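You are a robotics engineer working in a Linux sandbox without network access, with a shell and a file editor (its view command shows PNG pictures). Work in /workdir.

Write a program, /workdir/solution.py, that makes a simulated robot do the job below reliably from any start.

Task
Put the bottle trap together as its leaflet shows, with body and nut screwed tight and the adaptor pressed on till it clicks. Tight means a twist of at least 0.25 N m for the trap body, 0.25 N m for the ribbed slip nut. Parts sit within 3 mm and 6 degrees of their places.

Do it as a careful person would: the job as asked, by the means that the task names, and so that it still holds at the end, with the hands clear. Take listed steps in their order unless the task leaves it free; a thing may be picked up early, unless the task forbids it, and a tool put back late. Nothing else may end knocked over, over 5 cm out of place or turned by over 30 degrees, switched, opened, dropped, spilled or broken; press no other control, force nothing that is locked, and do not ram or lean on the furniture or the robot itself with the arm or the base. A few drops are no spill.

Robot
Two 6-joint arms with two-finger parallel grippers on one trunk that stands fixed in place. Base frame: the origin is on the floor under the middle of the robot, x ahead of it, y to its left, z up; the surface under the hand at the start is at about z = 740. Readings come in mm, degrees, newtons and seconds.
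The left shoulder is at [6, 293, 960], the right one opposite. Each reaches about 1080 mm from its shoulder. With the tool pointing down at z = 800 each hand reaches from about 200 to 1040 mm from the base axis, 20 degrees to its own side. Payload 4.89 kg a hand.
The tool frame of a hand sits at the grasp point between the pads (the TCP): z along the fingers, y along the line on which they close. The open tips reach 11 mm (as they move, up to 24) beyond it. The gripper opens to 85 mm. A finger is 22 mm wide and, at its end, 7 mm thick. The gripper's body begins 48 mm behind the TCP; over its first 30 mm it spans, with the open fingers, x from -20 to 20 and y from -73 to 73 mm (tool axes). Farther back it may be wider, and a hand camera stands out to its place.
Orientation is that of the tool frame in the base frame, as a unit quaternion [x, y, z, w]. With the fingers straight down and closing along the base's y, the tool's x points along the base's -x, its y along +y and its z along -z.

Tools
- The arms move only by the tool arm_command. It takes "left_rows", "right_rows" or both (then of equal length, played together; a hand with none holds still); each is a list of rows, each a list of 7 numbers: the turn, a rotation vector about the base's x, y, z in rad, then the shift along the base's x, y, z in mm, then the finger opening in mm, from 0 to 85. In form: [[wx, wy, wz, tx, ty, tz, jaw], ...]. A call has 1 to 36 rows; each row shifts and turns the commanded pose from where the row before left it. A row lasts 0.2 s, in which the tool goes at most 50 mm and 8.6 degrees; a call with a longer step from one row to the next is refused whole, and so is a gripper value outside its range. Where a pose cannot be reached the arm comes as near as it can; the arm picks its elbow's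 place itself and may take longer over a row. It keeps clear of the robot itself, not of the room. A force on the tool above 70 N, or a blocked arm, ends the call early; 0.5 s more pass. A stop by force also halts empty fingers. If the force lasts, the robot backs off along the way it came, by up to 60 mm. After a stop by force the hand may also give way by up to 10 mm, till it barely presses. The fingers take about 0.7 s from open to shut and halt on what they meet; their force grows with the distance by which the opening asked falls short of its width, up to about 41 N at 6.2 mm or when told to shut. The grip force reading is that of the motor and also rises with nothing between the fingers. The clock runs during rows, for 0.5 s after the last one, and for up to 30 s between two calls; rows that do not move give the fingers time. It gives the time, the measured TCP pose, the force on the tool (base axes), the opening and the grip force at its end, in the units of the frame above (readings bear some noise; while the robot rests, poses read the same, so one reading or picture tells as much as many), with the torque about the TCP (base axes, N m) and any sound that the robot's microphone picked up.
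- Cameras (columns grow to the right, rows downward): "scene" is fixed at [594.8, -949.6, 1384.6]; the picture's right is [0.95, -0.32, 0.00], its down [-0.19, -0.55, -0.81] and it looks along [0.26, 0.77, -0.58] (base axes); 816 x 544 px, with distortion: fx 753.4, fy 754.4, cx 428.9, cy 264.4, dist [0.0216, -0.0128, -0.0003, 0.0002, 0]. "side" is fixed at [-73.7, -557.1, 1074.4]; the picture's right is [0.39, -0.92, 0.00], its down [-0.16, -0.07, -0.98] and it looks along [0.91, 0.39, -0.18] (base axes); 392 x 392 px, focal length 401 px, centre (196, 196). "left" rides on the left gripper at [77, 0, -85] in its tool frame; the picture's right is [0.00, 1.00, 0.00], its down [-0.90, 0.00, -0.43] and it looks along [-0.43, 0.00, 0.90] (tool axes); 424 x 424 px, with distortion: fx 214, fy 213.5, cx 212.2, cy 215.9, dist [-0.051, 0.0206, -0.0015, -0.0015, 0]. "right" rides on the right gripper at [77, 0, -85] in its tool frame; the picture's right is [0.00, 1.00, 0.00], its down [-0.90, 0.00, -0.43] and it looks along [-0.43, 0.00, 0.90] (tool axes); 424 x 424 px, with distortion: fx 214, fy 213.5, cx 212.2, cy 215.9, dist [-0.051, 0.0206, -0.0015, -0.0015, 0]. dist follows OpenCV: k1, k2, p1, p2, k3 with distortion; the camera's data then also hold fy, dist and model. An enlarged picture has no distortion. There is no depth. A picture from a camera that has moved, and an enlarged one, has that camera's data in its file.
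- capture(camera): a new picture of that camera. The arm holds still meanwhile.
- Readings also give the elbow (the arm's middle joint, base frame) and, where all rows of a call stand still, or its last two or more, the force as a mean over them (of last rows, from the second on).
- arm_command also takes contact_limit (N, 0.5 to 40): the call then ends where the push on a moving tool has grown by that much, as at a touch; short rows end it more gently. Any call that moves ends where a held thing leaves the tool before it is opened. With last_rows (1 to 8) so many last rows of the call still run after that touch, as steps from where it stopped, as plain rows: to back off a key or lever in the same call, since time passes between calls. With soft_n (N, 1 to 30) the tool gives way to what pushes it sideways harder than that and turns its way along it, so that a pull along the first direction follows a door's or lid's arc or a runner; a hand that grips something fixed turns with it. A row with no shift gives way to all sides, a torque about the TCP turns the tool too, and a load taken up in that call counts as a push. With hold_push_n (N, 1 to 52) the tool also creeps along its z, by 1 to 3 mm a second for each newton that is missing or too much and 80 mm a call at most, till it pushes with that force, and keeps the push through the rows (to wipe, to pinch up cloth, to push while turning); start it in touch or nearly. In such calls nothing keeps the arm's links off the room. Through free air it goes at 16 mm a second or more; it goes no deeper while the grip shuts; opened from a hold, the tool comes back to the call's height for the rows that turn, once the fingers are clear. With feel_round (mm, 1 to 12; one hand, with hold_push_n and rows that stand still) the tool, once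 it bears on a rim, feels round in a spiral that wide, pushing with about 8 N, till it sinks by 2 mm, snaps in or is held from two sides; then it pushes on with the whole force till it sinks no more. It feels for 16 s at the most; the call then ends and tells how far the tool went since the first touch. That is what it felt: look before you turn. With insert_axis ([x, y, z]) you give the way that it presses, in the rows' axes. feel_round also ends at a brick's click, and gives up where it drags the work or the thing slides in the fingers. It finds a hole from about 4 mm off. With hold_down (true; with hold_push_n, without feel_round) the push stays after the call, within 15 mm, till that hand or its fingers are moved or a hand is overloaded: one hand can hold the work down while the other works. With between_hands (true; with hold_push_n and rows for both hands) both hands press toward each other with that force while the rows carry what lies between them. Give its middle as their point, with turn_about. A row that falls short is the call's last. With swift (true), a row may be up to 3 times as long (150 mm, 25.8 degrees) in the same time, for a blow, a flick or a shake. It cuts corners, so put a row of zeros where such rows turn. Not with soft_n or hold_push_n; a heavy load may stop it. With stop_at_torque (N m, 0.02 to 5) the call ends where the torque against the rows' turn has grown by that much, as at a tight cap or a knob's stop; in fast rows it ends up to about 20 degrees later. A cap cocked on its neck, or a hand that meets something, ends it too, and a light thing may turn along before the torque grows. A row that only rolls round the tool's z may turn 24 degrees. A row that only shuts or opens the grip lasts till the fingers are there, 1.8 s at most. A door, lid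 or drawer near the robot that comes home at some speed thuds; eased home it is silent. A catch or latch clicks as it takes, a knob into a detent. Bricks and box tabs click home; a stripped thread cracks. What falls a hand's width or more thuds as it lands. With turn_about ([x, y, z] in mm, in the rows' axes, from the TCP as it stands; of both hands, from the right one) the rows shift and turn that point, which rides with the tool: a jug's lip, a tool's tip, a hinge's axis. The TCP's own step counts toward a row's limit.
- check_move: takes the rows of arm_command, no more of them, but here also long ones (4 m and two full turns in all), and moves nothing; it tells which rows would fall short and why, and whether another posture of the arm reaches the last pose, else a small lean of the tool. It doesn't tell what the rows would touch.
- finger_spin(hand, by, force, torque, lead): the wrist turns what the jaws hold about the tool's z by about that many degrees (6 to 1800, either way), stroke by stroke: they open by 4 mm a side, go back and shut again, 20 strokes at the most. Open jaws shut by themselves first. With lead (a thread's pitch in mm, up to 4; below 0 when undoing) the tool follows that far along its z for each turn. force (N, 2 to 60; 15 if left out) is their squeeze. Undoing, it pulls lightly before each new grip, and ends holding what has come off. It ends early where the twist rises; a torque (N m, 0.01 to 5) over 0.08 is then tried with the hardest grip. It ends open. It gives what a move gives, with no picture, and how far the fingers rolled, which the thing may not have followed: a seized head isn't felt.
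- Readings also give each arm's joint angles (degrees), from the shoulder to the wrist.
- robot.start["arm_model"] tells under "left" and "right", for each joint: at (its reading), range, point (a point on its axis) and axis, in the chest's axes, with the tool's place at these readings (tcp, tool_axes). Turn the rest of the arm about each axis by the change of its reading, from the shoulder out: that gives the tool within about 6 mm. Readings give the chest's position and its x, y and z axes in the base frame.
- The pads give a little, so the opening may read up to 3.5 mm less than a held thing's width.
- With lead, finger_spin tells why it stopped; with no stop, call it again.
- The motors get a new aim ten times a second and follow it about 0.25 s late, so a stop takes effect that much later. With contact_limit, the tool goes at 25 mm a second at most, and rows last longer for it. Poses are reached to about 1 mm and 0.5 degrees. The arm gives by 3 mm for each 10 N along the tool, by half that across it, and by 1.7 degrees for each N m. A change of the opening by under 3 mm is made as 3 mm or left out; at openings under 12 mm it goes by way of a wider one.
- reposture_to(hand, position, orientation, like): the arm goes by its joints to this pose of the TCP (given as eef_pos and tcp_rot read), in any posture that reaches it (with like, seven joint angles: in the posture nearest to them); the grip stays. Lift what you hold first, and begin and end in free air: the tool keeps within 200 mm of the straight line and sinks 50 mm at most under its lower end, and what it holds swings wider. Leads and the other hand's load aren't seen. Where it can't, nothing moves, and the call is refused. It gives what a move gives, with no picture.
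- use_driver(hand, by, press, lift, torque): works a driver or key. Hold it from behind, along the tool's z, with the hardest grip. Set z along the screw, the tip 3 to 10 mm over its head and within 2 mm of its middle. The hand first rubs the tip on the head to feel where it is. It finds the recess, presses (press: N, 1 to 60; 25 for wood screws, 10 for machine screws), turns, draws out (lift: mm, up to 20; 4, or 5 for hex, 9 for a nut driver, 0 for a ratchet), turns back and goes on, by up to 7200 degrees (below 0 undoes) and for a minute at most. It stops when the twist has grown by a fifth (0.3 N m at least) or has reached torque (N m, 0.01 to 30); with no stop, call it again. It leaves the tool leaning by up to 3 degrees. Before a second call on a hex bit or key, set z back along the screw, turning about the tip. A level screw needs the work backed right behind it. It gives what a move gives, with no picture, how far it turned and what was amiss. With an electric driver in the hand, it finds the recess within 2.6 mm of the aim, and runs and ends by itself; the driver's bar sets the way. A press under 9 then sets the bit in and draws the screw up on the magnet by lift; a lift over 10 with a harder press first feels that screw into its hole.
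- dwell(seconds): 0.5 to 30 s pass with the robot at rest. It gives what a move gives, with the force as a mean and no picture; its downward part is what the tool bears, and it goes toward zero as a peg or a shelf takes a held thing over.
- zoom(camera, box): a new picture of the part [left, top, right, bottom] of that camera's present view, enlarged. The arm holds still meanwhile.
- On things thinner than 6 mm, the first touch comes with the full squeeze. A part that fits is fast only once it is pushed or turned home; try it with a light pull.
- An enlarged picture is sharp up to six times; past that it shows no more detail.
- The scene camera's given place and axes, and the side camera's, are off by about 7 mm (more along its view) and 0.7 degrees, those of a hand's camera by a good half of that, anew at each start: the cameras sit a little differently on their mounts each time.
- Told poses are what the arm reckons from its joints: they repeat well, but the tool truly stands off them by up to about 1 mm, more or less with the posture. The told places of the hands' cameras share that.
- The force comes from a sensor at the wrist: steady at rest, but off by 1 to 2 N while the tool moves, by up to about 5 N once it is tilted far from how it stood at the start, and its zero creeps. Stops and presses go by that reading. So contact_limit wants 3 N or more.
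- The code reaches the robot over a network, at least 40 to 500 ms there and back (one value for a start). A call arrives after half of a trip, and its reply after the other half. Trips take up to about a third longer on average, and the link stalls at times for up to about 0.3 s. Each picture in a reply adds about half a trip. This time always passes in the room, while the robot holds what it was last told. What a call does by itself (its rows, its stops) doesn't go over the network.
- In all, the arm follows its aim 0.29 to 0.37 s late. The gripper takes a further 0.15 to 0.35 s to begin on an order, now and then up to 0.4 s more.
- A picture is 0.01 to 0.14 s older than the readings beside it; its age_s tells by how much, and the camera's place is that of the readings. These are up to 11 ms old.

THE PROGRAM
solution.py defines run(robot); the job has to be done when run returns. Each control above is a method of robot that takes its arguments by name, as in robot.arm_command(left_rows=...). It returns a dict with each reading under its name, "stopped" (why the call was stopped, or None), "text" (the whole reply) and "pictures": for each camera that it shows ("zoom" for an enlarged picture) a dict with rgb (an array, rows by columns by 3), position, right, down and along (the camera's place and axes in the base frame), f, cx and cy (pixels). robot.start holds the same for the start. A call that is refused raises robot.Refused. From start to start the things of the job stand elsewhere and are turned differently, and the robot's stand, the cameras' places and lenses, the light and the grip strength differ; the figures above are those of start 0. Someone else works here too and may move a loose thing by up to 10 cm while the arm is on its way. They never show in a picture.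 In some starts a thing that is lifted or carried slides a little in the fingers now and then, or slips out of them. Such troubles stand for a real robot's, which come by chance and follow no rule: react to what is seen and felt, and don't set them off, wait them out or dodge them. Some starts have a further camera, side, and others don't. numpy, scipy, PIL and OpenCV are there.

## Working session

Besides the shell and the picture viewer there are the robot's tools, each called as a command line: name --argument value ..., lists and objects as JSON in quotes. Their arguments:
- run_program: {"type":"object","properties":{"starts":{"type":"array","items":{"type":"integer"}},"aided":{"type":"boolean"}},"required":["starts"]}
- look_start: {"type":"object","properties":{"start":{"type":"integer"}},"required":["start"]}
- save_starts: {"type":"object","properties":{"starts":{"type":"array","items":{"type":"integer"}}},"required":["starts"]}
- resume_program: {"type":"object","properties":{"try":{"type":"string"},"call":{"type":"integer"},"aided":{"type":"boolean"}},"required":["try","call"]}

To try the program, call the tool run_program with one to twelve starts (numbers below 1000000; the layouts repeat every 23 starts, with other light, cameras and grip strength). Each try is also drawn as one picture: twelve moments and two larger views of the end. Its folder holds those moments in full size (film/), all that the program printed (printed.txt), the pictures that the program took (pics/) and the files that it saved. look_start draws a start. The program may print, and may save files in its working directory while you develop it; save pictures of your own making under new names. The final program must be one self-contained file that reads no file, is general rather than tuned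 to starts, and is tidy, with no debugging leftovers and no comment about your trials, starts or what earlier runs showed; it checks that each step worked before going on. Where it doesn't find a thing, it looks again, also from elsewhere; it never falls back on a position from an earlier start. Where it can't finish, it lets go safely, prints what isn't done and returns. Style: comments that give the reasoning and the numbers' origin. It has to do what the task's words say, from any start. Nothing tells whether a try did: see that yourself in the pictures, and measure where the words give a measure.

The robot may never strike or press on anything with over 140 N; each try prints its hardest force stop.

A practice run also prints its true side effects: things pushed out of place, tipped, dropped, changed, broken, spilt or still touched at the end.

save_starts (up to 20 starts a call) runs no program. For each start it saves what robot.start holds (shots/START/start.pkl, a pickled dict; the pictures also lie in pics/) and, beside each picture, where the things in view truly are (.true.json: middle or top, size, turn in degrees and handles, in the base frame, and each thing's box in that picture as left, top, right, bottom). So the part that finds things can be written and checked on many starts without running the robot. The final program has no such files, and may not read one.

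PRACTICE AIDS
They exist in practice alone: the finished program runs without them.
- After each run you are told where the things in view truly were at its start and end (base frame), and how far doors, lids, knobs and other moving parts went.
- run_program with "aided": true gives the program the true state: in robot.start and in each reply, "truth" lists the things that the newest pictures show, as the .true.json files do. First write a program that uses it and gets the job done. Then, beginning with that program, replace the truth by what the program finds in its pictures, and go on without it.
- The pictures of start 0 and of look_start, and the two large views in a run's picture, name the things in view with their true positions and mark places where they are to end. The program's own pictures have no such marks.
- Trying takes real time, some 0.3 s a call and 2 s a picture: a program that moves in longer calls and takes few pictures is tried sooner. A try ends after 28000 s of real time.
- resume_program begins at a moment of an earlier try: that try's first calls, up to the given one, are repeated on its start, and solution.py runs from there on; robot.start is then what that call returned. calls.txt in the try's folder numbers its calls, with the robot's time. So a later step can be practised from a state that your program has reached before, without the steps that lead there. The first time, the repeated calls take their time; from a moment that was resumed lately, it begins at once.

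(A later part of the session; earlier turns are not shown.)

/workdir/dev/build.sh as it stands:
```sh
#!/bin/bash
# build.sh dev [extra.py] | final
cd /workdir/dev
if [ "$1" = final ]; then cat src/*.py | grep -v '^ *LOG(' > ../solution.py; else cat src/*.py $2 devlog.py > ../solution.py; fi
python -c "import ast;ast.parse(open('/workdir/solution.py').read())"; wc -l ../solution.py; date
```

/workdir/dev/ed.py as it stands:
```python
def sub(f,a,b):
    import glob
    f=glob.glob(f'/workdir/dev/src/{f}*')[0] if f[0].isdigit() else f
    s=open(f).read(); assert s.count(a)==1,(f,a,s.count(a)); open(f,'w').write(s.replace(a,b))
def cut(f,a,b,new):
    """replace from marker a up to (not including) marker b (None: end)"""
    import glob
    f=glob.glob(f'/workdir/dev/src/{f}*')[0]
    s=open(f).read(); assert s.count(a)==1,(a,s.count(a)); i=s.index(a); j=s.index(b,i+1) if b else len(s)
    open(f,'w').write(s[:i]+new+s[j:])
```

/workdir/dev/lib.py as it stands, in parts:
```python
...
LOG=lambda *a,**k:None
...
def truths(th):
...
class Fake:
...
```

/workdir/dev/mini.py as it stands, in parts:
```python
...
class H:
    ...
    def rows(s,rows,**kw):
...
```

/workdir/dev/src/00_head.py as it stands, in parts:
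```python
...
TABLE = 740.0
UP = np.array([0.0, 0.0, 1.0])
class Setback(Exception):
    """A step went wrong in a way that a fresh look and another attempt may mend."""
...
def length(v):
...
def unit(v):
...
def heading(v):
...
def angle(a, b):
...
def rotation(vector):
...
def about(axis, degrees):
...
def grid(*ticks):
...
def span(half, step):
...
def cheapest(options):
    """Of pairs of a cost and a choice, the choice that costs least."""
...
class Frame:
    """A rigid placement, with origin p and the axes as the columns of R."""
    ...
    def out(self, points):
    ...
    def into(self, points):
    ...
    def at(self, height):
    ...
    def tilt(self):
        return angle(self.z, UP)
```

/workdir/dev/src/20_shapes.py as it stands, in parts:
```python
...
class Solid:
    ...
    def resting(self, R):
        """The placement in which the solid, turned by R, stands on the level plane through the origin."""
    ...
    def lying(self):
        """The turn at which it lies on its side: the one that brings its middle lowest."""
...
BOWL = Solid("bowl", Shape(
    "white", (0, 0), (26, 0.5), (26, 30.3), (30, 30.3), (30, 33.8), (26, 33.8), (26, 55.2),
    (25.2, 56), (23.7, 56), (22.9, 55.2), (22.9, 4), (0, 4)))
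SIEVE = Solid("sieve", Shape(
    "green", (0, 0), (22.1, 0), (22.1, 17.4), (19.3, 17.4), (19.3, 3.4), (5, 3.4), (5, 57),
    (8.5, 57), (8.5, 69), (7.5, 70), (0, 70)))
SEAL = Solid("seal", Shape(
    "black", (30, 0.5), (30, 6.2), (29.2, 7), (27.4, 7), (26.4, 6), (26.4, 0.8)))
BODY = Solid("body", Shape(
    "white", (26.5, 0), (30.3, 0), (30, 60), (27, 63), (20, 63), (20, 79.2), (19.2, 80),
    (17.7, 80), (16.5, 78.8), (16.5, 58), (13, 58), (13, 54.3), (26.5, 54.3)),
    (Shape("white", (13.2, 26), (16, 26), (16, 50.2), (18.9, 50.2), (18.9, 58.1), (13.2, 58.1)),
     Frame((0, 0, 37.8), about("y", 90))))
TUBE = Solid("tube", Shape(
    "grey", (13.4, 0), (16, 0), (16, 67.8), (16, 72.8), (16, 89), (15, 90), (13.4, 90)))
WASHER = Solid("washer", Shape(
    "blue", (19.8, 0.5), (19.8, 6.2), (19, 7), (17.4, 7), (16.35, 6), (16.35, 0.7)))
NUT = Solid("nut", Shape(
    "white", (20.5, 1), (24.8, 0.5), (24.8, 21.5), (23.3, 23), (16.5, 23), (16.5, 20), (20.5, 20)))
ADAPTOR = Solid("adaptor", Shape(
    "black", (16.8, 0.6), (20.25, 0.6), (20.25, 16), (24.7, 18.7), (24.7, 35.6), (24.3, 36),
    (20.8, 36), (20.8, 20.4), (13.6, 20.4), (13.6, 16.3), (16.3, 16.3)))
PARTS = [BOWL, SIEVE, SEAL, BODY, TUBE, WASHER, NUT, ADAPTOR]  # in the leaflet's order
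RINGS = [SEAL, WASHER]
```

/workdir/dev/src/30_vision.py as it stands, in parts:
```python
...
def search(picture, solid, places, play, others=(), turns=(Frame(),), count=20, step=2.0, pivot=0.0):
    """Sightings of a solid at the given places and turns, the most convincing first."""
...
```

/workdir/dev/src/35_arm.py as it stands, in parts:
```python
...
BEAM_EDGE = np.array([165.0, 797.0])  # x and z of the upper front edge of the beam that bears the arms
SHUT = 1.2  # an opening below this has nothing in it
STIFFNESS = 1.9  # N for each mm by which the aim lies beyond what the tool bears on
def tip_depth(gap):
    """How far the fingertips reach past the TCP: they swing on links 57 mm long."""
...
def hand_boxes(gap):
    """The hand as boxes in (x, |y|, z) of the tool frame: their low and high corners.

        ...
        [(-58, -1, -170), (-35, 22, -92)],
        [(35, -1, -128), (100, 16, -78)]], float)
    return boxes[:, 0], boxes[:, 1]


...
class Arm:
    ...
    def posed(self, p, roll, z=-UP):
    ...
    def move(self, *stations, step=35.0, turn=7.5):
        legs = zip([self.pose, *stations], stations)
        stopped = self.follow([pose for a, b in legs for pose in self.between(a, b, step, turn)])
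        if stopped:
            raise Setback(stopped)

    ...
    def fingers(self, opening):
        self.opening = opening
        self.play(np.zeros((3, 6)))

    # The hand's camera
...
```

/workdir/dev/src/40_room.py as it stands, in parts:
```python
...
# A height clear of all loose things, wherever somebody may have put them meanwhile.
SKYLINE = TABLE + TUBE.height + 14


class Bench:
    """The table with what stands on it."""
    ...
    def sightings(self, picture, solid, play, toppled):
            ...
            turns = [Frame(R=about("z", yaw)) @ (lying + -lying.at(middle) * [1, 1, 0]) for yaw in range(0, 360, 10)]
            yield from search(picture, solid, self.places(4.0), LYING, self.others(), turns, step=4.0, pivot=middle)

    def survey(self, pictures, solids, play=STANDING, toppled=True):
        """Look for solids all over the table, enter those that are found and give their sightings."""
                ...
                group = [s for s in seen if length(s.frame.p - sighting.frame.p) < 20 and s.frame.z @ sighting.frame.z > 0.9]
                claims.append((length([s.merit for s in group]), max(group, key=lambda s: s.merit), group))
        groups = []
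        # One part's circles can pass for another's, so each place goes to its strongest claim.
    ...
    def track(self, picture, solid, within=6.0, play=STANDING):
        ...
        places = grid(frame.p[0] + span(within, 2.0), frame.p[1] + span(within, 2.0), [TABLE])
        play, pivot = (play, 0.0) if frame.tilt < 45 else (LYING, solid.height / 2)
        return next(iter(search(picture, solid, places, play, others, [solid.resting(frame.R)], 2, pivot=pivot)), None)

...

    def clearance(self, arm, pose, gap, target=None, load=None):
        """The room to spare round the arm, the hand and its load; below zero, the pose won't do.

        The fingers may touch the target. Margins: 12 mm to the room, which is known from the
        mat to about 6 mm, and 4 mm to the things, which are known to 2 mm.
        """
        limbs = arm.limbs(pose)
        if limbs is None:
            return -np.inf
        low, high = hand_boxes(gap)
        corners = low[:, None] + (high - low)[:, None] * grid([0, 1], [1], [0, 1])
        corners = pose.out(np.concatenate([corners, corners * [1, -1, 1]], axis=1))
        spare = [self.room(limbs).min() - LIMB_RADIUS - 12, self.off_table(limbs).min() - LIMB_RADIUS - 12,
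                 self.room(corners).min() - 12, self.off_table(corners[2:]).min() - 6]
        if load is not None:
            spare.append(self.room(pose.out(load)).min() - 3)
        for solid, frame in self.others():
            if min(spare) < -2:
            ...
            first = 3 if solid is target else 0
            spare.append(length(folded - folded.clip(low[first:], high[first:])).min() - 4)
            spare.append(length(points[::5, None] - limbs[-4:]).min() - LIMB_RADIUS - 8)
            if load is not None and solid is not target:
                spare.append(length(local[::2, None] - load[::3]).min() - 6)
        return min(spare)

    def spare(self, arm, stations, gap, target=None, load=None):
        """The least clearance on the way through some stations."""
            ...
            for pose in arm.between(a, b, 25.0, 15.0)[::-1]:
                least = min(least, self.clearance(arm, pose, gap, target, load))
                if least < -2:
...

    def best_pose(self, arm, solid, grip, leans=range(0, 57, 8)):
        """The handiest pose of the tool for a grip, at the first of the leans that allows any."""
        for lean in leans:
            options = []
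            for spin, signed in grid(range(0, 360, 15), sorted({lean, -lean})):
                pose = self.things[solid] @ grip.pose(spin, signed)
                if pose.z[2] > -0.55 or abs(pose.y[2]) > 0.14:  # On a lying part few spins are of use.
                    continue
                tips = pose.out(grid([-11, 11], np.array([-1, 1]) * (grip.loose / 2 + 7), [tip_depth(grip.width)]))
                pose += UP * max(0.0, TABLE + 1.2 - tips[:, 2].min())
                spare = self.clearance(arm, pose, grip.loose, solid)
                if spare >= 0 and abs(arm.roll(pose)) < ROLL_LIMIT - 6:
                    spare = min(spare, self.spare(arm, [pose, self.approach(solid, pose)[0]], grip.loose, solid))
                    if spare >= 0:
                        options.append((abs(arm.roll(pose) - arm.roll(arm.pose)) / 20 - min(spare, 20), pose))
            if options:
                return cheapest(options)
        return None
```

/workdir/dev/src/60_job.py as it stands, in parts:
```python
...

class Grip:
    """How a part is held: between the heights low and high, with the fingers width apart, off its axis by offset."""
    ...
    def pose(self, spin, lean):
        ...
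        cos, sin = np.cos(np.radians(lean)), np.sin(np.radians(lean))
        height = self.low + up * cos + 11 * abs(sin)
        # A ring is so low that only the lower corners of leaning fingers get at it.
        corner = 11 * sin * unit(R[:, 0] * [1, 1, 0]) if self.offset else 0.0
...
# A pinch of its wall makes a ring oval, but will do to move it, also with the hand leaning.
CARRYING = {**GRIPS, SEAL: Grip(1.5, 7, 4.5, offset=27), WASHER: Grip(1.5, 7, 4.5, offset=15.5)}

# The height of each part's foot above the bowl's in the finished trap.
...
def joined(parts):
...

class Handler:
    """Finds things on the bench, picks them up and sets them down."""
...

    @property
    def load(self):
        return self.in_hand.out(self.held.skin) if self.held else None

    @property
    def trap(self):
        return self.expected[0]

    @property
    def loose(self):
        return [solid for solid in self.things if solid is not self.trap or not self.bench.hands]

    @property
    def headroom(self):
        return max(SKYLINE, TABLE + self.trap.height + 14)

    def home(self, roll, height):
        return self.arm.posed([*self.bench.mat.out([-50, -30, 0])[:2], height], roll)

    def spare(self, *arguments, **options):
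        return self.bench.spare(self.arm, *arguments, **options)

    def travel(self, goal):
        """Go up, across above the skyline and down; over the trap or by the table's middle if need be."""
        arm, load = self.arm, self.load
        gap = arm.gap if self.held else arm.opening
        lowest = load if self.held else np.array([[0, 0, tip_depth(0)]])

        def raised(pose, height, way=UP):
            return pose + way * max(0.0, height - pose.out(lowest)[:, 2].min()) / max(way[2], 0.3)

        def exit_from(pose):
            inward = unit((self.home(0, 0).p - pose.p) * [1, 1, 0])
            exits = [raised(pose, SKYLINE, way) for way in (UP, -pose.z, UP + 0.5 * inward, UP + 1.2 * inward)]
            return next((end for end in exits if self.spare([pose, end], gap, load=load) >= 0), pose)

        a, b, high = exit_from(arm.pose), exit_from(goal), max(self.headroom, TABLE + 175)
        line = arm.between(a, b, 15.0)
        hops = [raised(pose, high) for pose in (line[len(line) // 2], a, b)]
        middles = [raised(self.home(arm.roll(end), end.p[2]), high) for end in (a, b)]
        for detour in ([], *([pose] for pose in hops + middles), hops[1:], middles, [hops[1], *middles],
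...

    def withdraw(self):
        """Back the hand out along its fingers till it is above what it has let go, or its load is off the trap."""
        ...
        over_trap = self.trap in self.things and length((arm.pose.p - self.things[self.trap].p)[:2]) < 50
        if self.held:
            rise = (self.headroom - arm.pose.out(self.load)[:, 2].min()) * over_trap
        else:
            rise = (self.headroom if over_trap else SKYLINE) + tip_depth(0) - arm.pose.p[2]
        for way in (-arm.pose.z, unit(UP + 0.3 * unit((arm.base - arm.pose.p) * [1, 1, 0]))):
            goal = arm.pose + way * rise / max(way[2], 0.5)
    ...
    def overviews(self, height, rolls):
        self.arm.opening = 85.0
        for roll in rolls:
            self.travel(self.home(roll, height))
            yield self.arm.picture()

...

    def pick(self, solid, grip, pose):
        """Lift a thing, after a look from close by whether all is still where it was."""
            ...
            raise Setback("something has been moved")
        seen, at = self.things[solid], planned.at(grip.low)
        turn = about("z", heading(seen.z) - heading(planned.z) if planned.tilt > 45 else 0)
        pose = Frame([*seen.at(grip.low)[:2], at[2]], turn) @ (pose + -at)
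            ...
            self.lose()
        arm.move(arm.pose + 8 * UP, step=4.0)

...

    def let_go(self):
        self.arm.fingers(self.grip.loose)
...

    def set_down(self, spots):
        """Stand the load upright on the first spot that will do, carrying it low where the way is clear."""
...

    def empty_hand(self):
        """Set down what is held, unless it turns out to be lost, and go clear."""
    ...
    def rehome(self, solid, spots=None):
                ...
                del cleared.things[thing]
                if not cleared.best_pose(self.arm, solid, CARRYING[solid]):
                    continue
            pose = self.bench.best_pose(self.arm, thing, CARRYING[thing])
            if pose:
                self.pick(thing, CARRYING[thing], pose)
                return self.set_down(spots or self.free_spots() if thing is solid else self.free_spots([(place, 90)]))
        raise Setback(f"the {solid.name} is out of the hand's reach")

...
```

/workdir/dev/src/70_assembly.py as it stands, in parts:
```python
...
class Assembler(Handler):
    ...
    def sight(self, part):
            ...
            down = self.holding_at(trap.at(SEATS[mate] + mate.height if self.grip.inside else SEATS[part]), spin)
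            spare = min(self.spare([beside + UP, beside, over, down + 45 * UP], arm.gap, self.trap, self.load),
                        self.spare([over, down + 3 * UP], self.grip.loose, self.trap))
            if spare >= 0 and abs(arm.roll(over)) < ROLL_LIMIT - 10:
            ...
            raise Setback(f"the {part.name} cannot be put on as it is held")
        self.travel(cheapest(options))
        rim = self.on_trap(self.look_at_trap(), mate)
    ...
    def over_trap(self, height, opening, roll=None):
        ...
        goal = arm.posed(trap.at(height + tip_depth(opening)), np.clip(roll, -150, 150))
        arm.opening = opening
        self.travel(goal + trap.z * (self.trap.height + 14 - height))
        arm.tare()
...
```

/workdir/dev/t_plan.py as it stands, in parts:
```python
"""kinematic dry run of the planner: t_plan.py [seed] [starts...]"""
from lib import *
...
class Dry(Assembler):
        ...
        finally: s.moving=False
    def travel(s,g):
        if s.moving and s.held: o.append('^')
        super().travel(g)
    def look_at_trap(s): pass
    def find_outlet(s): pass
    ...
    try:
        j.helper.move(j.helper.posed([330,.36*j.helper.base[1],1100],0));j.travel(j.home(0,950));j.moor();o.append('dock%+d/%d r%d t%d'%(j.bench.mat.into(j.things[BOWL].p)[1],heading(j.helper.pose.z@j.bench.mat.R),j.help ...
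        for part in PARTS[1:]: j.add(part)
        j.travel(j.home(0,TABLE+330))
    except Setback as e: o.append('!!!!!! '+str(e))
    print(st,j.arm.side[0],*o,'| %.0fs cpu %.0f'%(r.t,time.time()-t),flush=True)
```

```bash
cd /workdir/dev; python - <<'E'
from ed import *
# geometry
sub('00','''        return angle(self.z, UP)
''','''        return angle(self.z, UP)

    @property
    def lies(self):
        return 45 < self.tilt < 135
''')
# arm
sub('35','''        legs = zip([self.pose, *stations], stations)
        stopped = self.follow([pose for a, b in legs for pose in self.between(a, b, step, turn)])
        if stopped:
''','''        legs = zip([self.pose, *stations], stations)
        stopped = stations and self.follow([pose for a, b in legs for pose in self.between(a, b, step, turn)])
        if stopped:
''')
sub('35','''        self.opening = opening
        self.play(np.zeros((3, 6)))
''','''        if opening != self.opening:
            self.opening = opening
            self.play(np.zeros((3, 6)))
''')
# room
sub('40','''            yield from search(picture, solid, self.places(4.0), LYING, self.others(), turns, step=4.0, pivot=middle)
''','''            yield from search(picture, solid, self.places(4.0), LYING, self.others(), turns, step=4.0, pivot=middle)
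            yield from search(picture, solid, self.places(2.0), play, self.others(), [solid.resting(about("x", 180))])
''')
sub('40','''                claims.append((length([s.merit for s in group]), max(group, key=lambda s: s.merit), group))
''','''                likelihood = 1.0 if sighting.frame.tilt < 45 else 0.8
                claims.append((likelihood * length([s.merit for s in group]), max(group, key=lambda s: s.merit), group))
''')
sub('40','''        play, pivot = (play, 0.0) if frame.tilt < 45 else (LYING, solid.height / 2)
''','''        play, pivot = (LYING, solid.height / 2) if frame.lies else (play, 0.0)
''')
sub('40','''    def clearance(self, arm, pose, gap, target=None, load=None):
        """The room to spare round the arm, the hand and its load; below zero, the pose won't do.

        The fingers may touch the target. Margins: 12 mm to the room, which is known from the
        mat to about 6 mm, and 4 mm to the things, which are known to 2 mm.
        """
        limbs = arm.limbs(pose)
        if limbs is None:
            return -np.inf
        low, high = hand_boxes(gap)
''','''    def clearance(self, arm, pose, gap, target=None, load=None, passing=False):
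        """The room to spare round the arm, the hand and its load; below zero, the pose won't do.

        The fingers may touch the target. Margins: 12 mm to the room, which is known from the
        mat to about 6 mm, and 4 mm to the things, which are known to 2 mm. In passing, when
        the arm lags behind its aim, that is 12 mm too, and nothing may get between the fingers.
        """
        limbs = arm.limbs(pose)
        if limbs is None:
            return -np.inf
        (low, high), margin = hand_boxes(gap), 12 if passing else 4
        if passing:
            low[:, 1] = -1
''')
sub('40','''                 self.room(corners).min() - 12, self.off_table(corners[2:]).min() - 6]
        if load is not None:
            spare.append(self.room(pose.out(load)).min() - 3)
''','''                 self.room(corners[2:]).min() - 12, self.off_table(corners[2:]).min() - 6,
                 self.room(corners[:2]).min() - 3]
        if load is not None:
            spare.append(self.room(pose.out(load)).min() + 2)
''')
sub('40','''high[first:])).min() - 4)''','''high[first:])).min() - margin)''')
sub('40','''- load[::3]).min() - 6)''','''- load[::3]).min() - margin - 2)''')
sub('40','''    def spare(self, arm, stations, gap, target=None, load=None):''','''    def spare(self, arm, stations, *hand, **options):''')
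sub('40','''self.clearance(arm, pose, gap, target, load))''','''self.clearance(arm, pose, *hand, **options))''')
sub('40','''    def best_pose(self, arm, solid, grip, leans=range(0, 57, 8)):
        """The handiest pose of the tool for a grip, at the first of the leans that allows any."""
        for lean in leans:
            options = []
            for spin, signed in grid(range(0, 360, 15), sorted({lean, -lean})):
                pose = self.things[solid] @ grip.pose(spin, signed)
''','''    def best_pose(self, arm, solid, grip, leans=range(0, 57, 8)):
        """The handiest pose of the tool for a grip, at the first of the leans that allows any."""
        frame = self.things[solid]
        uppermost = heading(UP @ frame.R) if frame.lies else 0.0
        for lean in leans:
            options = []
            for spin, signed in grid(uppermost + np.arange(0, 360, 15), sorted({lean, -lean})):
                pose = frame @ grip.pose(spin, signed)
''')
sub('40','''                return cheapest(options)
        return None
''','''                return cheapest(options)
        return None

    def handle(self, arm, solid):
        """A grip to move a thing by, with the tool's pose; if it can be, one that lets it be stood upright."""
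        for grip, leans in ((CARRYING[solid], [*range(0, 57, 8), 88, 76, 66]), (BY_THE_FOOT.get(solid), range(92, 141, 8))):
            pose = grip and self.best_pose(arm, solid, grip, leans)
            if pose:
                return grip, pose
        return None
''')
# grips move next to the parts
s=open('src/60_job.py').read()
i=s.index('class Grip:'); j=s.index('class Handler:')
block=s[i:j]
open('src/60_job.py','w').write(s[:i]+s[j:])
open('src/20_shapes.py','a').write('\n\n'+block.rstrip()+'\n')
sub('20','''        height = self.low + up * cos + 11 * abs(sin)
''','''        height = up * cos + (self.low + 11 * abs(sin) if cos > 0 else self.high - 11 * abs(sin))
''')
sub('20','''CARRYING = {**GRIPS, SEAL: Grip(1.5, 7, 4.5, offset=27), WASHER: Grip(1.5, 7, 4.5, offset=15.5)}
''','''CARRYING = {**GRIPS, SEAL: Grip(1.5, 7, 4.5, offset=27), WASHER: Grip(1.5, 7, 4.5, offset=15.5), NUT: Grip(3, 22, 49)}
BY_THE_FOOT = {BOWL: Grip(0, 26, 52), SIEVE: Grip(0, 19, 44), BODY: Grip(0, 16, 60.5), TUBE: Grip(0, 30, 32),
               NUT: Grip(0, 20, 49), ADAPTOR: Grip(0, 14, 40.5)}
''')
# handler
cut('60','    def home(self, roll, height):','    def withdraw(self):','''    @property
    def ceiling(self):
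        """A height clear of everything, the helper's camera too."""
        return max(self.headroom, TABLE + 175)

    def home(self, roll, height):
        return self.arm.posed([*self.bench.mat.out([-50, -30, 0])[:2], height], roll)

    def spare(self, stations, gap, target=None, passing=False):
        return self.bench.spare(self.arm, stations, gap, target, self.load, passing)

    def level(self, pose):
        """The height of the lowest point of the fingertips and the load."""
        tips = grid([-11, 11], [0], [tip_depth(self.arm.gap if self.held else 0)])
        return pose.out(np.vstack([tips, self.load]) if self.held else tips)[:, 2].min()

    def levelled(self, pose, height, way=UP):
        return pose + way * (height - self.level(pose)) / max(way[2], 0.3)

    def climb(self, pose, height, gap):
        """Stations from a pose to a height: straight up, back along the fingers or toward the table's middle."""
        stations, inward = [pose], unit((self.home(0, 0).p - pose.p) * [1, 1, 0])
        for stage in (SKYLINE, height):
            start = stations[-1]
            if self.level(start) < stage - 1.5:
                ends = [self.levelled(start, stage, way) for way in (UP, -pose.z, UP + 0.5 * inward, UP + 1.2 * inward)]
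                stations.append(cheapest([(-min(0, self.spare([start, end], gap)), end) for end in ends]))
        return stations

    def high_way(self, goal, gap):
        """Stations up, across above the skyline, and down; over the trap or by the table's middle if need be."""
        arm = self.arm
        for height in (np.clip(max(self.level(arm.pose), self.level(goal)), SKYLINE, self.ceiling), self.ceiling):
            up, down = self.climb(arm.pose, height, arm.gap), self.climb(goal, height, gap)[::-1]
            if min(self.spare(up, arm.gap), self.spare(down[:1] + down, gap)) < -1.5:
                continue
            middles = [self.levelled(self.home(arm.roll(end), TABLE), height) for end in (up[-1], down[0])]
            for via in ([], middles[:1], middles[1:], middles):
                if self.spare([up[-1], *via, down[0]], min(gap, arm.gap), passing=True) >= -1.5:
                    return up[1:], [*via, down[0]], down[1:]
        raise Setback("the arm has no clear way")

    def travel(self, goal, opening=None):
        """Take the empty hand to a pose and an opening."""
        arm = self.arm
        opening = opening or arm.opening
        up, across, down = self.high_way(goal, opening)
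        arm.move(*up)
        arm.fingers(min(opening, arm.opening))
        arm.move(*across)
        arm.fingers(opening)
        arm.move(*down)

    def carry(self, goal):
        """Take the load to a pose as one does with a slippery thing: slowly, and no higher than need be."""
        arm = self.arm
        stations, height = [arm.pose], self.level(arm.pose)
        for pose in arm.between(arm.pose, self.levelled(goal, height), 14.0, 7.0):
            while height < self.ceiling and self.spare([self.levelled(pose, height)] * 2, arm.gap, passing=True) < -1.5:
                height += 12
                stations.append(stations[-1] + 12 * UP)
            stations.append(self.levelled(pose, height))
        LOG("   carry", height - TABLE, self.spare([*stations, goal], arm.gap))
        if self.spare([*stations, goal], arm.gap) < -1.5:
            stations = sum(self.high_way(goal, arm.gap), [])
        arm.move(*stations, goal, step=16.0)

''')
sub('60','''        if self.held:
            rise = (self.headroom - arm.pose.out(self.load)[:, 2].min()) * over_trap
        else:
            rise = (self.headroom if over_trap else SKYLINE) + tip_depth(0) - arm.pose.p[2]
''','''        rise = (self.headroom if over_trap else TABLE if self.held else SKYLINE) - self.level(arm.pose)
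''')
sub('60','''        self.arm.opening = 85.0
        for roll in rolls:
            self.travel(self.home(roll, height))
''','''        for roll in rolls:
            self.travel(self.home(roll, height), 85.0)
''')
cut('60','    def pick(self, solid, grip, pose):','        seen, at = self.things[solid], planned.at(grip.low)','''    def inspect(self, solid):
        """Make sure in an enlarged picture which end of a part is which, as it may have fallen."""
        frame = self.things[solid]
        picture = self.arm.picture(surround(solid, frame, 10))
        found = []
        for guess, odds in ((frame, 1.1), (frame @ Frame(solid.height * UP, about("x", 180)), 1.0)):
            self.things[solid] = guess
            seen = self.bench.track(picture, solid, 4.0)
            found.append((-odds * seen.support, seen.frame) if seen and seen.support > 0.3 else (0.0, frame))
            LOG("   inspect", solid.name, guess.tilt, seen and (seen.support, seen.frame.p - guess.p), V=(picture, seen))
        self.things[solid] = cheapest(found)
        if self.things[solid].z @ frame.z < 0:
            raise Setback(f"the {solid.name} is the other way round")

    def pick(self, solid, grip, pose):
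        """Lift a thing, after a look from close by whether all is still where it was."""
        arm, planned = self.arm, self.things[solid]
        self.travel(self.bench.approach(solid, pose)[0], grip.loose)
        if solid not in self.glance() or self.lost():
            if self.things.get(solid) is planned:
                del self.things[solid]
            raise Setback("something has been moved")
        if solid not in RINGS:
            self.inspect(solid)
''')
sub('60','if planned.tilt > 45 else 0)','if planned.lies else 0)')
sub('60','arm.move(arm.pose + 8 * UP, step=4.0)','arm.move(arm.pose + 12 * UP, step=4.0)')
sub('60','''    def let_go(self):''','''    def resting_on(self, spot, tilt, spin=0.0):
        """The tool's pose with the load on a spot of the table, its axis tilted so far from upright."""
        R = self.holding_at(spot, spin).R
        R = rotation(np.radians(tilt) * unit(np.cross(R[:, 2], -UP))) @ R
        return self.levelled(Frame(spot - R @ self.in_hand.at(self.held.height / 2), R), TABLE)

    def let_go(self):''')
cut('60','    def set_down(self, spots):','    def empty_hand(self):','''    def landing(self, spots, tilt):
        """The first spot on which the load can be left so that a next grip stands it upright, and the tool's pose."""
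        arm, bench, solid = self.arm, self.bench, self.held
        for spot in spots:
            poses = [self.resting_on(spot, tilt, spin) for spin in range(0, 360, 20)]
            poses.sort(key=lambda pose: abs(arm.roll(pose) - arm.roll(arm.pose)) + 2 * angle(pose.z, arm.pose.z))
            for pose in poses:
                after = Bench(bench.mat, {**self.things, solid: pose @ self.in_hand}, bench.hands)
                if (self.spare([pose + 100 * UP, pose, pose + -100 * pose.z], self.grip.loose) >= 3
                        and (not tilt or after.best_pose(arm, solid, CARRYING[solid]))):
                    return spot, pose
        raise Setback(f"there is no place to set the {solid.name} down")

    def set_down(self, spots):
        """Stand the load upright, or lay it on its side if it is held so that the hand would meet the table."""
        arm, solid = self.arm, self.held
        self.measure_held()
        tilt = 0.0 if angle(self.in_hand.z, -UP) < 61 else Frame(R=solid.lying()).tilt
        spot, pose = self.landing(spots, tilt)
        self.carry(pose + 12 * UP)
        self.measure_held()
        pose = self.resting_on(spot, tilt)
        arm.move(pose + 6 * UP)
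        arm.feel(pose + -3 * UP, step=2.0)
        place = (arm.pose @ self.in_hand).p
        self.things[solid] = solid.resting(pose.R @ self.in_hand.R) + [*place[:2], TABLE]
        LOG("set down", solid.name, place, tilt, S=arm)
        self.let_go()
        self.withdraw()
        LOG("   left", T=(self.robot, solid.name))

''')
sub('60','''                if not cleared.best_pose(self.arm, solid, CARRYING[solid]):
                    continue
            pose = self.bench.best_pose(self.arm, thing, CARRYING[thing])
            if pose:
                self.pick(thing, CARRYING[thing], pose)
''','''                if not cleared.handle(self.arm, solid):
                    continue
            handle = self.bench.handle(self.arm, thing)
            if handle:
                self.pick(thing, *handle)
''')
sub('60','''        raise Setback(f"the {solid.name} is out of the hand's reach")''','''        del self.things[solid]  # The next attempt looks afresh.
        raise Setback(f"the {solid.name} is out of the hand's reach")''')
sub('70','''arm.gap, self.trap, self.load),
                        self.spare([over, down + 3 * UP], self.grip.loose, self.trap))''','''arm.gap, self.trap),
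                        self.spare([over, down + 3 * UP], self.grip.loose, self.trap))''')
sub('70','''        self.travel(cheapest(options))''','''        self.carry(cheapest(options))''')
sub('70','''        arm.opening = opening
        self.travel(goal + trap.z * (self.trap.height + 14 - height))''','''        self.travel(goal + trap.z * (self.trap.height + 14 - height), opening)''')
sub('t_plan.py','''    def travel(s,g):
        if s.moving and s.held: o.append('^')
        super().travel(g)
''','''    def high_way(s,*g):
        if s.held: o.append('^')
        return super().high_way(*g)
    def inspect(s,p): pass
''')
E
python t_plan.py 0
```

```text
0 r bowl0 dock-134/0 r0 t180 tube16 | 293s cpu 16
1 r bowl0 dock+18/0 r-4 t180 sieve8 seal0 | 310s cpu 17
2 r sieve0 bowl0 dock+0/0 r-3 t180 body24 | 302s cpu 17
3 r body0 bowl0 dock-53/0 r-1 t180 | 282s cpu 17
4 r bowl0 dock-135/0 r-1 t180 sieve8 washer8 | 301s cpu 17
5 r bowl0 dock-108/0 r0 t180 sieve8 body8 | 309s cpu 18
6 r nut0 bowl0 dock+0/0 r-2 t180 sieve16 seal0 | 336s cpu 19
7 r adaptor0 bowl0 dock+54/0 r-3 t180 | 284s cpu 17
8 r tube0 bowl0 dock-108/0 r-2 t180 body8 adaptor8 | 324s cpu 19
9 l bowl0 dock-126/40 r-5 t122 sieve16 seal16 | 314s cpu 19
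10 r seal0 bowl0 dock-17/0 r-1 t180 | 293s cpu 18
11 r bowl0 dock-108/0 r0 t180 seal0 | 293s cpu 16
12 r bowl0 dock-44/0 r-3 t180 tube16 | 282s cpu 17
13 l body0 bowl16 dock-53/40 r-4 t122 sieve24 !!!!!! the sieve cannot be put on as it is held | 102s cpu 10
14 l bowl0 dock-54/50 r-3 t108 seal0 washer32 nut32 | 336s cpu 19
15 r nut8 bowl0 dock+71/0 r-6 t179 seal0 body32 | 338s cpu 15
16 l adaptor0 bowl8 dock-98/40 r-3 t122 seal24 | 313s cpu 19
17 l bowl0 dock-45/39 r-4 t122 sieve16 seal16 body8 | 332s cpu 18
18 r bowl0 dock+0/0 r-3 t180 tube16 | 284s cpu 15
19 r bowl0 dock+26/0 r-2 t180 sieve24 | 282s cpu 14
20 r seal0 bowl0 dock+0/0 r-2 t180 body8 | 311s cpu 17
21 r bowl0 dock-116/0 r0 t180 body8 | 288s cpu 16
22 r bowl0 dock+63/0 r-4 t180 tube16 | 290s cpu 16
```

```bash
cd /workdir/dev; python - <<'E'
from ed import *
sub('70','''                        self.spare([over, down + 3 * UP], self.grip.loose, self.trap))''','''                        self.bench.spare(arm, [over, down + 3 * UP], self.grip.loose, self.trap))''')
sub('t_plan.py','''    try:
        j.helper.move''','''    def topple(part):
        for _ in range(500):
            R=about('z',rng.uniform(0,360))@(about('x',180) if rng.random()<.15 and part in (NUT,ADAPTOR) else part.lying()@about('z',rng.choice([-78,78])))
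            f=part.resting(R);f=f+(j.bench.mat.out([rng.uniform(-200,250),rng.uniform(-185,244),0])-f.at(part.height/2)*[1,1,0]);P=f.out(part.skin)
            if j.bench.room(P).min()>0 and all(length((P[::3,None]-g.out(q.skin)[::3])[...,:2]).min()>5 for q,g in j.bench.others(part)):
                j.things[part]=f;o.append('\\n   <%s %d %d y%d t%d>'%(part.name,*j.bench.mat.into(f.at(part.height/2))[:2],heading(f.z@j.bench.mat.R),f.tilt));return
    try:
        j.helper.move''')
sub('t_plan.py','''        for part in PARTS[1:]: j.add(part)
''','''        for part in PARTS[1:]:
            if seed>=100 and part not in RINGS:
                f0=j.things[part];topple(part)
                try: j.add(part);continue
                except Setback as e: o.append('!!!!!! '+str(e));j.held=None;j.arm.fingers(70);j.withdraw();j.things[part]=f0
            j.add(part)
''')
E
(python t_plan.py 1 > /tmp/p1.txt; python t_plan.py 0 13 >> /tmp/p1.txt) & timeout 550 python t_plan.py 100 > /tmp/p100.txt; wait; grep '!!!' /tmp/p1.txt; tail -1 /tmp/p1.txt; grep -c '<' /tmp/p100.txt; grep '!!!' /tmp/p100.txt; head -24 /tmp/p100.txt
```

```text
13 l body0 bowl16 dock-53/40 r-4 t122 sieve24 | 312s cpu 16
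80
   <sieve 155 205 y36 t105> !!!!!! the sieve is out of the hand's reach 
   <sieve 160 7 y127 t105> !!!!!! the sieve is out of the hand's reach sieve8 seal0 
   <tube -176 180 y-4 t90> !!!!!! the tube is out of the hand's reach 
   <adaptor 228 158 y-46 t76> !!!!!! the adaptor is out of the hand's reach | 374s cpu 19
   <adaptor -145 90 y-101 t76> !!!!!! the adaptor is out of the hand's reach | 467s cpu 24
   <tube 184 70 y-65 t90> !!!!!! the tube is out of the hand's reach 
   <adaptor 212 -55 y115 t76> !!!!!! the adaptor is out of the hand's reach | 405s cpu 18
   <tube -63 198 y29 t90> !!!!!! the tube is out of the hand's reach 
   <adaptor 205 209 y0 t180> adaptor56 !!!!!! there is no place to set the adaptor down | 410s cpu 70
   <sieve 223 -3 y-89 t105> !!!!!! the sieve is out of the hand's reach 
   <nut 201 87 y-88 t90> !!!!!! the nut is out of the hand's reach 
   <nut 76 6 y-175 t180> nut56 nut34 !!!!!! there is no place to set the nut down 
   <sieve -123 172 y-1 t105> !!!!!! the sieve is out of the hand's reach seal0 
   <sieve -79 183 y0 t105> !!!!!! the sieve is out of the hand's reach 
   <body 177 168 y-178 t90> !!!!!! the body is out of the hand's reach body32 
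   <tube -72 173 y142 t90> !!!!!! the tube is out of the hand's reach 
0 r bowl0 dock-134/0 r0 t180 
   <sieve 155 205 y36 t105> !!!!!! the sieve is out of the hand's reach 
   <body -71 84 y-66 t90> body50 
   <tube 187 157 y-172 t90> tube50 
   <nut -140 83 y-65 t90> nut2 nut50 
   <adaptor 95 -178 y75 t76> adaptor44 | 393s cpu 21
1 r bowl0 dock+18/0 r-4 t180 
   <sieve 160 7 y127 t105> !!!!!! the sieve is out of the hand's reach sieve8 seal0 
   <body -56 -116 y124 t90> body2 body34 
   <tube -176 180 y-4 t90> !!!!!! the tube is out of the hand's reach 
   <nut -20 114 y-53 t90> nut50 
   <adaptor 228 158 y-46 t76> !!!!!! the adaptor is out of the hand's reach | 374s cpu 19
2 r sieve0 bowl0 dock+8/0 r-4 t180 
   <sieve 35 -113 y-153 t105> sieve13 sieve49 
   <body 164 -180 y-74 t90> body50 
   <tube -182 193 y103 t90> tube2 tube34 
   <nut -152 174 y-129 t90> nut14 nut42 
   <adaptor -145 90 y-101 t76> !!!!!! the adaptor is out of the hand's reach | 467s cpu 24
3 r bowl0 dock-17/0 r-2 t180 
   <sieve -20 5 y160 t105> sieve17 sieve49 
   <body 85 191 y59 t90> body10 body42 
   <tube -188 138 y-74 t90> tube2 tube50 
   <nut 196 -162 y-62 t90> nut2 nut50 
   <adaptor 180 87 y82 t180> adaptor56 adaptor44 | 503s cpu 65
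```

```bash
cd /workdir/dev; python - <<'E'
from ed import *
sub('40','''                if pose.z[2] > -0.55 or abs(pose.y[2]) > 0.14:  # On a lying part few spins are of use.
                    continue
                tips = pose.out(grid([-11, 11], np.array([-1, 1]) * (grip.loose / 2 + 7), [tip_depth(grip.width)]))
                pose += UP * max(0.0, TABLE + 1.2 - tips[:, 2].min())
                spare = self.clearance(arm, pose, grip.loose, solid)
''','''                tips = pose.out(grid([-11, 11], np.array([-1, 1]) * (grip.loose / 2 + 7), [tip_depth(grip.width)]))
                lift = max(0.0, TABLE + 1.2 - tips[:, 2].min())
                if pose.z[2] > -0.55 or lift > 4:  # On a lying part few spins are of use.
                    continue
                pose += lift * UP
                spare = self.clearance(arm, pose, grip.loose, solid)
''')
sub('40','''                        options.append((abs(arm.roll(pose) - arm.roll(arm.pose)) / 20 - min(spare, 20), pose))
''','''                        turn = abs(arm.roll(pose) - arm.roll(arm.pose))
                        options.append((turn / 20 + 150 * abs(pose.y[2]) - min(spare, 20), pose))
''')
E
cat > t_lie.py <<'E'
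"""map of which lying/inverted placements have a handle"""
from lib import *
st=int(sys.argv[1]);d,th=load(st);j=Assembler(Fake(d));T=truths(th);j.things.update(T)
j.helper.pose=j.helper.posed([330,.36*j.helper.base[1],1100],0);j.arm.pose=j.home(0,950)
dock,_=j.choose_dock();mat=j.bench.mat;print('dock',mat.into(dock.place))
rng=np.random.default_rng(0);rows={}
for part in (SIEVE,BODY,TUBE,NUT,ADAPTOR):
    k=PARTS.index(part);trap=joined(PARTS[:k]).core
    for y in range(210,-190,-42):
        line=''
        for x in range(-190,240,42):
            ok=n=0
            for yaw in range(0,360,45):
                f=part.resting(about('z',yaw+rng.uniform(0,45))@part.lying()@about('z',rng.choice([-78,78])));f=f+(mat.out([x,y,0])-f.at(part.height/2)*[1,1,0]);P=f.out(part.skin)
                b=Bench(mat,{trap:Frame(dock.place),part:f},[dock.hand])
                if b.room(P).min()<-3 or any(length(P[::3,None]-g.out(q.skin)[::2]).min()<8 for q,g in b.others(part)): continue
                n+=1;ok+=bool(b.handle(j.arm,part))
            line+=' ' if not n else '.' if ok==n else str(n-ok)
        rows.setdefault(y,[]).append(line)
for y,l in rows.items(): print('%4d'%y,*l,sep=' | ')
E
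python t_lie.py 2 > /tmp/a & python t_lie.py 0; wait; cat /tmp/a
```

```text
dock [-155. -135.    0.]
 210 | 3354443443. | 1.11  2221  | 3432443232  | 55656455658 | 43444555455
 168 | ..........2 | ........... | ..........2 | ........... | ...........
 126 | ..........1 | ........... | ..........1 | ........... | ...........
  84 | ..........1 | ..........  | ..........2 | ........... | ...........
  42 | ..........1 | ..........  | ..........2 | ........... | ...........
   0 | ........... | ........... | ..........2 | ........... | ...........
 -42 | 2.........2 |  .......... | 1.......... | ........... |  ..........
 -84 |  2........1 |   ........  |   ......... |   2........ |   .........
-126 |   1.......1 |    ........ |   1.......1 |   ......... |    ........
-168 |   ........2 |    .......  |   ........1 |   4........ |   2........
dock [-155.  -18.    0.]
 210 | 33444435651 | 1.11  2221  | 3432443232  | 87656456888 | 64455566888
 168 | .....124684 | ........331 | .....124552 | .....114488 | .......2368
 126 | ........264 | .........1. | .......2242 | .........48 | .........56
  84 | 1........22 |  .........  | 2........42 | 32........5 | 321.......5
  42 |  11.......3 |   ........  |   ........3 |  12........ |  13........
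   0 |   1.......1 |    ........ |   1.......2 |   ......... |    ........
 -42 |   2.......2 |    ........ |   1.......1 |   1........ |   .........
 -84 |  2........1 |   ........  |   ......... |  2......... |  ..........
-126 | ..........1 |  .......... | ..........1 | 2.......... | 1..........
-168 | ..........2 | ..........  | ..........1 | ........... | ...........
```

```bash
cd /workdir/dev; python - <<'E'
from ed import *
sub('40','''            for spin, signed in grid(uppermost + np.arange(0, 360, 15), sorted({lean, -lean})):
''','''            # The camera has to stay off the table also when the part is stood up.
            sides = [a for a in {lean, -lean} if lean > MOST_LEAN or grip.pose(0, a).out(CAMERA_TIP)[2] > 11]
            for spin, signed in grid(uppermost + np.arange(0, 360, 15), sides):
''')
sub('40','''leans=range(0, 57, 8)):''','''leans=LEANS):''')
sub('40','''[*range(0, 57, 8), 88, 76, 66]''','''[*LEANS, 88, 76, 66]''')
sub('40','''SKYLINE = TABLE + TUBE.height + 14
''','''SKYLINE = TABLE + TUBE.height + 14
MOST_LEAN = 61  # of the hand, before its wrist comes too close to the table
LEANS = range(0, MOST_LEAN, 8)
''')
sub('40','pose.z[2] > -0.55 or lift','angle(pose.z, -UP) > MOST_LEAN - 3 or lift')
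sub('60','angle(self.in_hand.z, -UP) < 61','angle(self.in_hand.z, -UP) < MOST_LEAN')
sub('35','''SHUT = 1.2''','''CAMERA_TIP = (100, 16, -78)  # in the tool's frame
SHUT = 1.2''')
sub('35','''[(35, -1, -128), (100, 16, -78)]''','''[(35, -1, -128), CAMERA_TIP]''')
E
cat > x1.py <<'E'

def run(robot):
    """drop test: topple parts, then do the job"""
    job = Assembler(robot)
    job.persist(job.settle_in)
    rng = np.random.default_rng(int(abs(robot.start["left_eef_pos"][0] * 10)))
    arm = job.arm
    def drop(part):
        job.fetch(part)
        spot = job.free_spots([(job.bench.mat.out([x, y, 0]), 0) for x in (-150, 0, 150) for y in (-150, 150)] + [(job.bench.mat.out([x, 0, 0]), 0) for x in (-150, 150)])[0]
        for _ in range(50):
            z = about("z", rng.uniform(0, 360)) @ about("y", 50 if part in (NUT, ADAPTOR, SIEVE, BOWL) else 40) @ -UP
            poses = [job.levelled(arm.posed(spot, r, z), TABLE + 35) for r in span(150, 10)]
            poses = [p for p in poses if abs(p.y[2]) < 0.1 and job.spare([p, p], 85) > 0]
            if poses: break
        job.carry(poses[0])
        arm.fingers(85.0); job.held = None
        for _ in range(3):
            LOG("dropped", part.name, spot, T=(robot, part.name)); robot.dwell(seconds=2)
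        job.withdraw()
    for k in rng.choice([0, 1, 3, 4, 6, 7], 3, replace=False):
        job.persist(drop, PARTS[k])
    LOG("STATE", J=job)
    to_do = PARTS[1:]
    try:
        job.persist(job.moor)
        while to_do:
            job.persist(job.add, to_do[0])
            del to_do[0]
    except Setback as trouble:
        print("Not done", trouble)
    job.stand_back()
E
./build.sh dev x1.py; (python t_plan.py 101 0 1 2 3 4 5 > /tmp/p1.txt) & python t_plan.py 100 9 13 14 16 17 20 > /tmp/p100.txt; wait; cat /tmp/p1.txt /tmp/p100.txt | grep '!!!'
```

```text
1819 ../solution.py
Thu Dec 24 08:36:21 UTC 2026
   <sieve 11 -171 y-24 t105> sieve17 !!!!!! there is no place to set the sieve down 
   <sieve -79 -166 y166 t105> body0 sieve17 !!!!!! there is no place to set the sieve down sieve8 seal0 
   <tube -198 125 y-175 t90> !!!!!! the tube is out of the hand's reach 
   <nut -68 193 y-10 t90> !!!!!! the nut is out of the hand's reach 
   <sieve 209 -19 y169 t105> sieve17 !!!!!! there is no place to set the sieve down 
   <sieve 169 -58 y75 t105> sieve13 !!!!!! there is no place to set the sieve down 
   <sieve 61 -102 y179 t105> sieve17 !!!!!! there is no place to set the sieve down sieve8 
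   <nut -115 208 y60 t90> !!!!!! the nut is out of the hand's reach 
   <sieve 205 -164 y97 t105> sieve17 !!!!!! there is no place to set the sieve down 
   <sieve 36 -106 y77 t105> sieve17 !!!!!! there is no place to set the sieve down sieve16 seal16 
   <tube -63 198 y29 t90> !!!!!! the tube is out of the hand's reach 
   <adaptor 205 209 y0 t180> adaptor56 !!!!!! there is no place to set the adaptor down | 395s cpu 139
   <sieve -48 -49 y-118 t105> sieve3 !!!!!! there is no place to set the sieve down sieve24 seal8 
   <sieve -123 172 y-1 t105> body0 sieve30 !!!!!! there is no place to set the sieve down seal0 
   <sieve -77 109 y-67 t105> sieve17 !!!!!! there is no place to set the sieve down seal24 
   <tube 45 205 y-179 t90> !!!!!! the tube is out of the hand's reach 
   <sieve -174 187 y77 t105> body8 sieve19 !!!!!! there is no place to set the sieve down sieve16 seal16 
   <sieve -88 69 y-134 t105> sieve17 !!!!!! there is no place to set the sieve down 
   <adaptor -186 214 y122 t76> !!!!!! the adaptor is out of the hand's reach | 384s cpu 94
```

run_program --starts '[54,55,56]' --aided true

```text
start 54: the program crashed; ended at 121 s after 61 calls; force stops 0; side effects: trap adaptor on the floor; picture: runs/032_start54/film.png
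truly, at the start (base frame, mm): trap bowl middle [895.0, -208.0, 768.0], turned -149.0 degrees; scrap sieve middle [825.0, -288.0, 775.0], turned -142.0 degrees; bowl seal middle [815.0, -71.0, 743.0], turned 20.0 degrees; inlet tube middle [702.0, -265.0, 785.0], turned -32.0 degrees; tube washer middle [931.0, -333.0, 743.0], turned 173.0 degrees; trap body middle [999.0, -248.0, 780.0], turned 0.0 degrees; ribbed slip nut middle [793.0, -171.0, 752.0], turned -43.0 degrees; waste adaptor middle [901.0, -29.0, 758.0], turned -166.0 degrees; wooden linen tray middle [679.0, -495.0, 751.0], turned -135.0 degrees; hand towel middle [480.0, -597.0, 760.0], its own corners [[575.0, -635.0, 741.0], [544.0, -543.0, 741.0], [325.0, -598.0, 741.0], [496.0, -579.0, 768.0]], 24% lying open
truly, at the end (base frame, mm): trap bowl middle [895.0, -208.0, 768.0], turned -149.0 degrees; scrap sieve middle [825.0, -288.0, 775.0], turned -142.0 degrees; bowl seal middle [815.0, -71.0, 743.0], turned 20.0 degrees; inlet tube middle [702.0, -265.0, 785.0], turned -32.0 degrees; tube washer middle [931.0, -333.0, 743.0], turned 173.0 degrees; trap body middle [999.0, -248.0, 780.0], turned 0.0 degrees; ribbed slip nut middle [793.0, -171.0, 752.0], turned -43.0 degrees; waste adaptor middle [392.0, 76.0, 24.0], turned -152.0 degrees; wooden linen tray middle [679.0, -495.0, 751.0], turned -135.0 degrees
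Traceback (most recent call last):
  File "solution.py", line 1701, in persist
    return step(*arguments)
  File "solution.py", line 1736, in drop
    job.fetch(part)
    ~~~~~~~~~^^^^^^
  File "solution.py", line 1473, in fetch
    self.find_lost()
    ~~~~~~~~~~~~~~^^
  File "solution.py", line 1129, in find_lost
    for picture in self.further_views() if self.lost() else ():
                   ^^^^^^^^^^^^^^^^^^^^^^^^^^^^^^^^^^^^^^^^^^^
  File "solution.py", line 1120, in further_views
    yield from self.overviews(TABLE + 270, [np.clip(self.arm.roll(self.arm.pose), -120, 120)])
  File "solution.py", line 1082, in overviews
    self.travel(self.home(roll, height), 85.0)
    ~~~~~~~~~~~^^^^^^^^^^^^^^^^^^^^^^^^^^^^^^^
  File "solution.py", line 1047, in travel
    up, across, down = self.high_way(goal, opening)
                       ~~~~~~~~~~~~~^^^^^^^^^^^^^^^
  File "solution.py", line 1041, in high_way
    raise Setback("the arm has no clear way")
<run_path>.Setback: the arm has no clear way

The above exception was the direct cause of the following exception:

Traceback (most recent call last):
  File "solution.py", line 1817, in run
    try: _run(_Count(robot))
         ~~~~^^^^^^^^^^^^^^^
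  File "solution.py", line 1749, in run
    job.persist(drop, PARTS[k])
    ~~~~~~~~~~~^^^^^^^^^^^^^^^^
  File "solution.py", line 1705, in persist
    raise Setback(str(trouble)) from trouble
<run_path>.Setback: the arm has no clear way

start 55: the program ran to its end; ended at 846 s after 379 calls; force stops 0; side effects: none; picture: runs/032_start55/film.png
truly, at the start (base frame, mm): trap bowl middle [674.0, 323.0, 768.0], turned -13.0 degrees; scrap sieve middle [461.0, 568.0, 775.0], turned -66.0 degrees; bowl seal middle [612.0, 556.0, 743.0], turned 24.0 degrees; inlet tube middle [599.0, 412.0, 785.0], turned -34.0 degrees; tube washer middle [777.0, 278.0, 743.0], turned -42.0 degrees; trap body middle [744.0, 474.0, 780.0], turned -14.0 degrees; ribbed slip nut middle [533.0, 455.0, 752.0], turned -99.0 degrees; waste adaptor middle [478.0, 364.0, 758.0], turned -48.0 degrees; wooden linen tray middle [630.0, 80.0, 751.0], turned -90.0 degrees; hand towel middle [562.0, -133.0, 760.0], its own corners [[656.0, -92.0, 741.0], [569.0, -49.0, 741.0], [453.0, -242.0, 741.0], [560.0, -109.0, 768.0]], 24% lying open
truly, at the end (base frame, mm): trap bowl middle [426.0, 317.0, 768.0], turned -19.0 degrees; scrap sieve middle [426.0, 318.0, 779.0], turned -2.0 degrees; bowl seal middle [426.0, 317.0, 777.0], turned -118.0 degrees; inlet tube middle [426.0, 318.0, 884.0], turned -104.0 degrees; tube washer middle [426.0, 317.0, 864.0], turned -44.0 degrees; trap body middle [435.0, 306.0, 821.0], turned -49.0 degrees; ribbed slip nut middle [426.0, 317.0, 860.0], turned 89.0 degrees; waste adaptor middle [426.0, 318.0, 931.0], turned 56.0 degrees; hand towel middle [562.0, -133.0, 760.0], its own corners [[656.0, -92.0, 741.0], [569.0,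 -49.0, 741.0], [453.0, -242.0, 741.0], [560.0, -109.0, 768.0]], 24% lying open; wooden linen tray middle [630.0, 80.0, 751.0], turned -90.0 degrees

start 56: the program ran to its end; ended at 741 s after 318 calls; force stops 0; side effects: none; picture: runs/032_start56/film.png
truly, at the start (base frame, mm): trap bowl middle [797.0, -414.0, 768.0], turned -71.0 degrees; scrap sieve middle [583.0, -282.0, 775.0], turned 129.0 degrees; bowl seal middle [727.0, -220.0, 743.0], turned 43.0 degrees; inlet tube middle [876.0, -376.0, 785.0], turned -144.0 degrees; tube washer middle [834.0, -330.0, 743.0], turned 124.0 degrees; trap body middle [870.0, -246.0, 780.0], turned -133.0 degrees; ribbed slip nut middle [788.0, -172.0, 752.0], turned 37.0 degrees; waste adaptor middle [647.0, -338.0, 758.0], turned -67.0 degrees; hand towel middle [410.0, -668.0, 760.0], its own corners [[505.0, -706.0, 741.0], [473.0, -614.0, 741.0], [255.0, -668.0, 741.0], [425.0, -650.0, 768.0]], 24% lying open; wooden linen tray middle [608.0, -566.0, 751.0], turned -135.0 degrees
truly, at the end (base frame, mm): trap bowl middle [612.0, -288.0, 768.0], turned -70.0 degrees; scrap sieve middle [612.0, -288.0, 779.0], turned 4.0 degrees; bowl seal middle [612.0, -288.0, 777.0], turned -44.0 degrees; inlet tube middle [612.0, -288.0, 884.0], turned -127.0 degrees; tube washer middle [613.0, -288.0, 864.0], turned 113.0 degrees; trap body middle [600.0, -296.0, 821.0], turned -147.0 degrees; ribbed slip nut middle [612.0, -288.0, 860.0], turned -94.0 degrees; waste adaptor middle [612.0, -288.0, 931.0], turned -67.0 degrees; wooden linen tray middle [608.0, -566.0, 751.0], turned -135.0 degrees
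```

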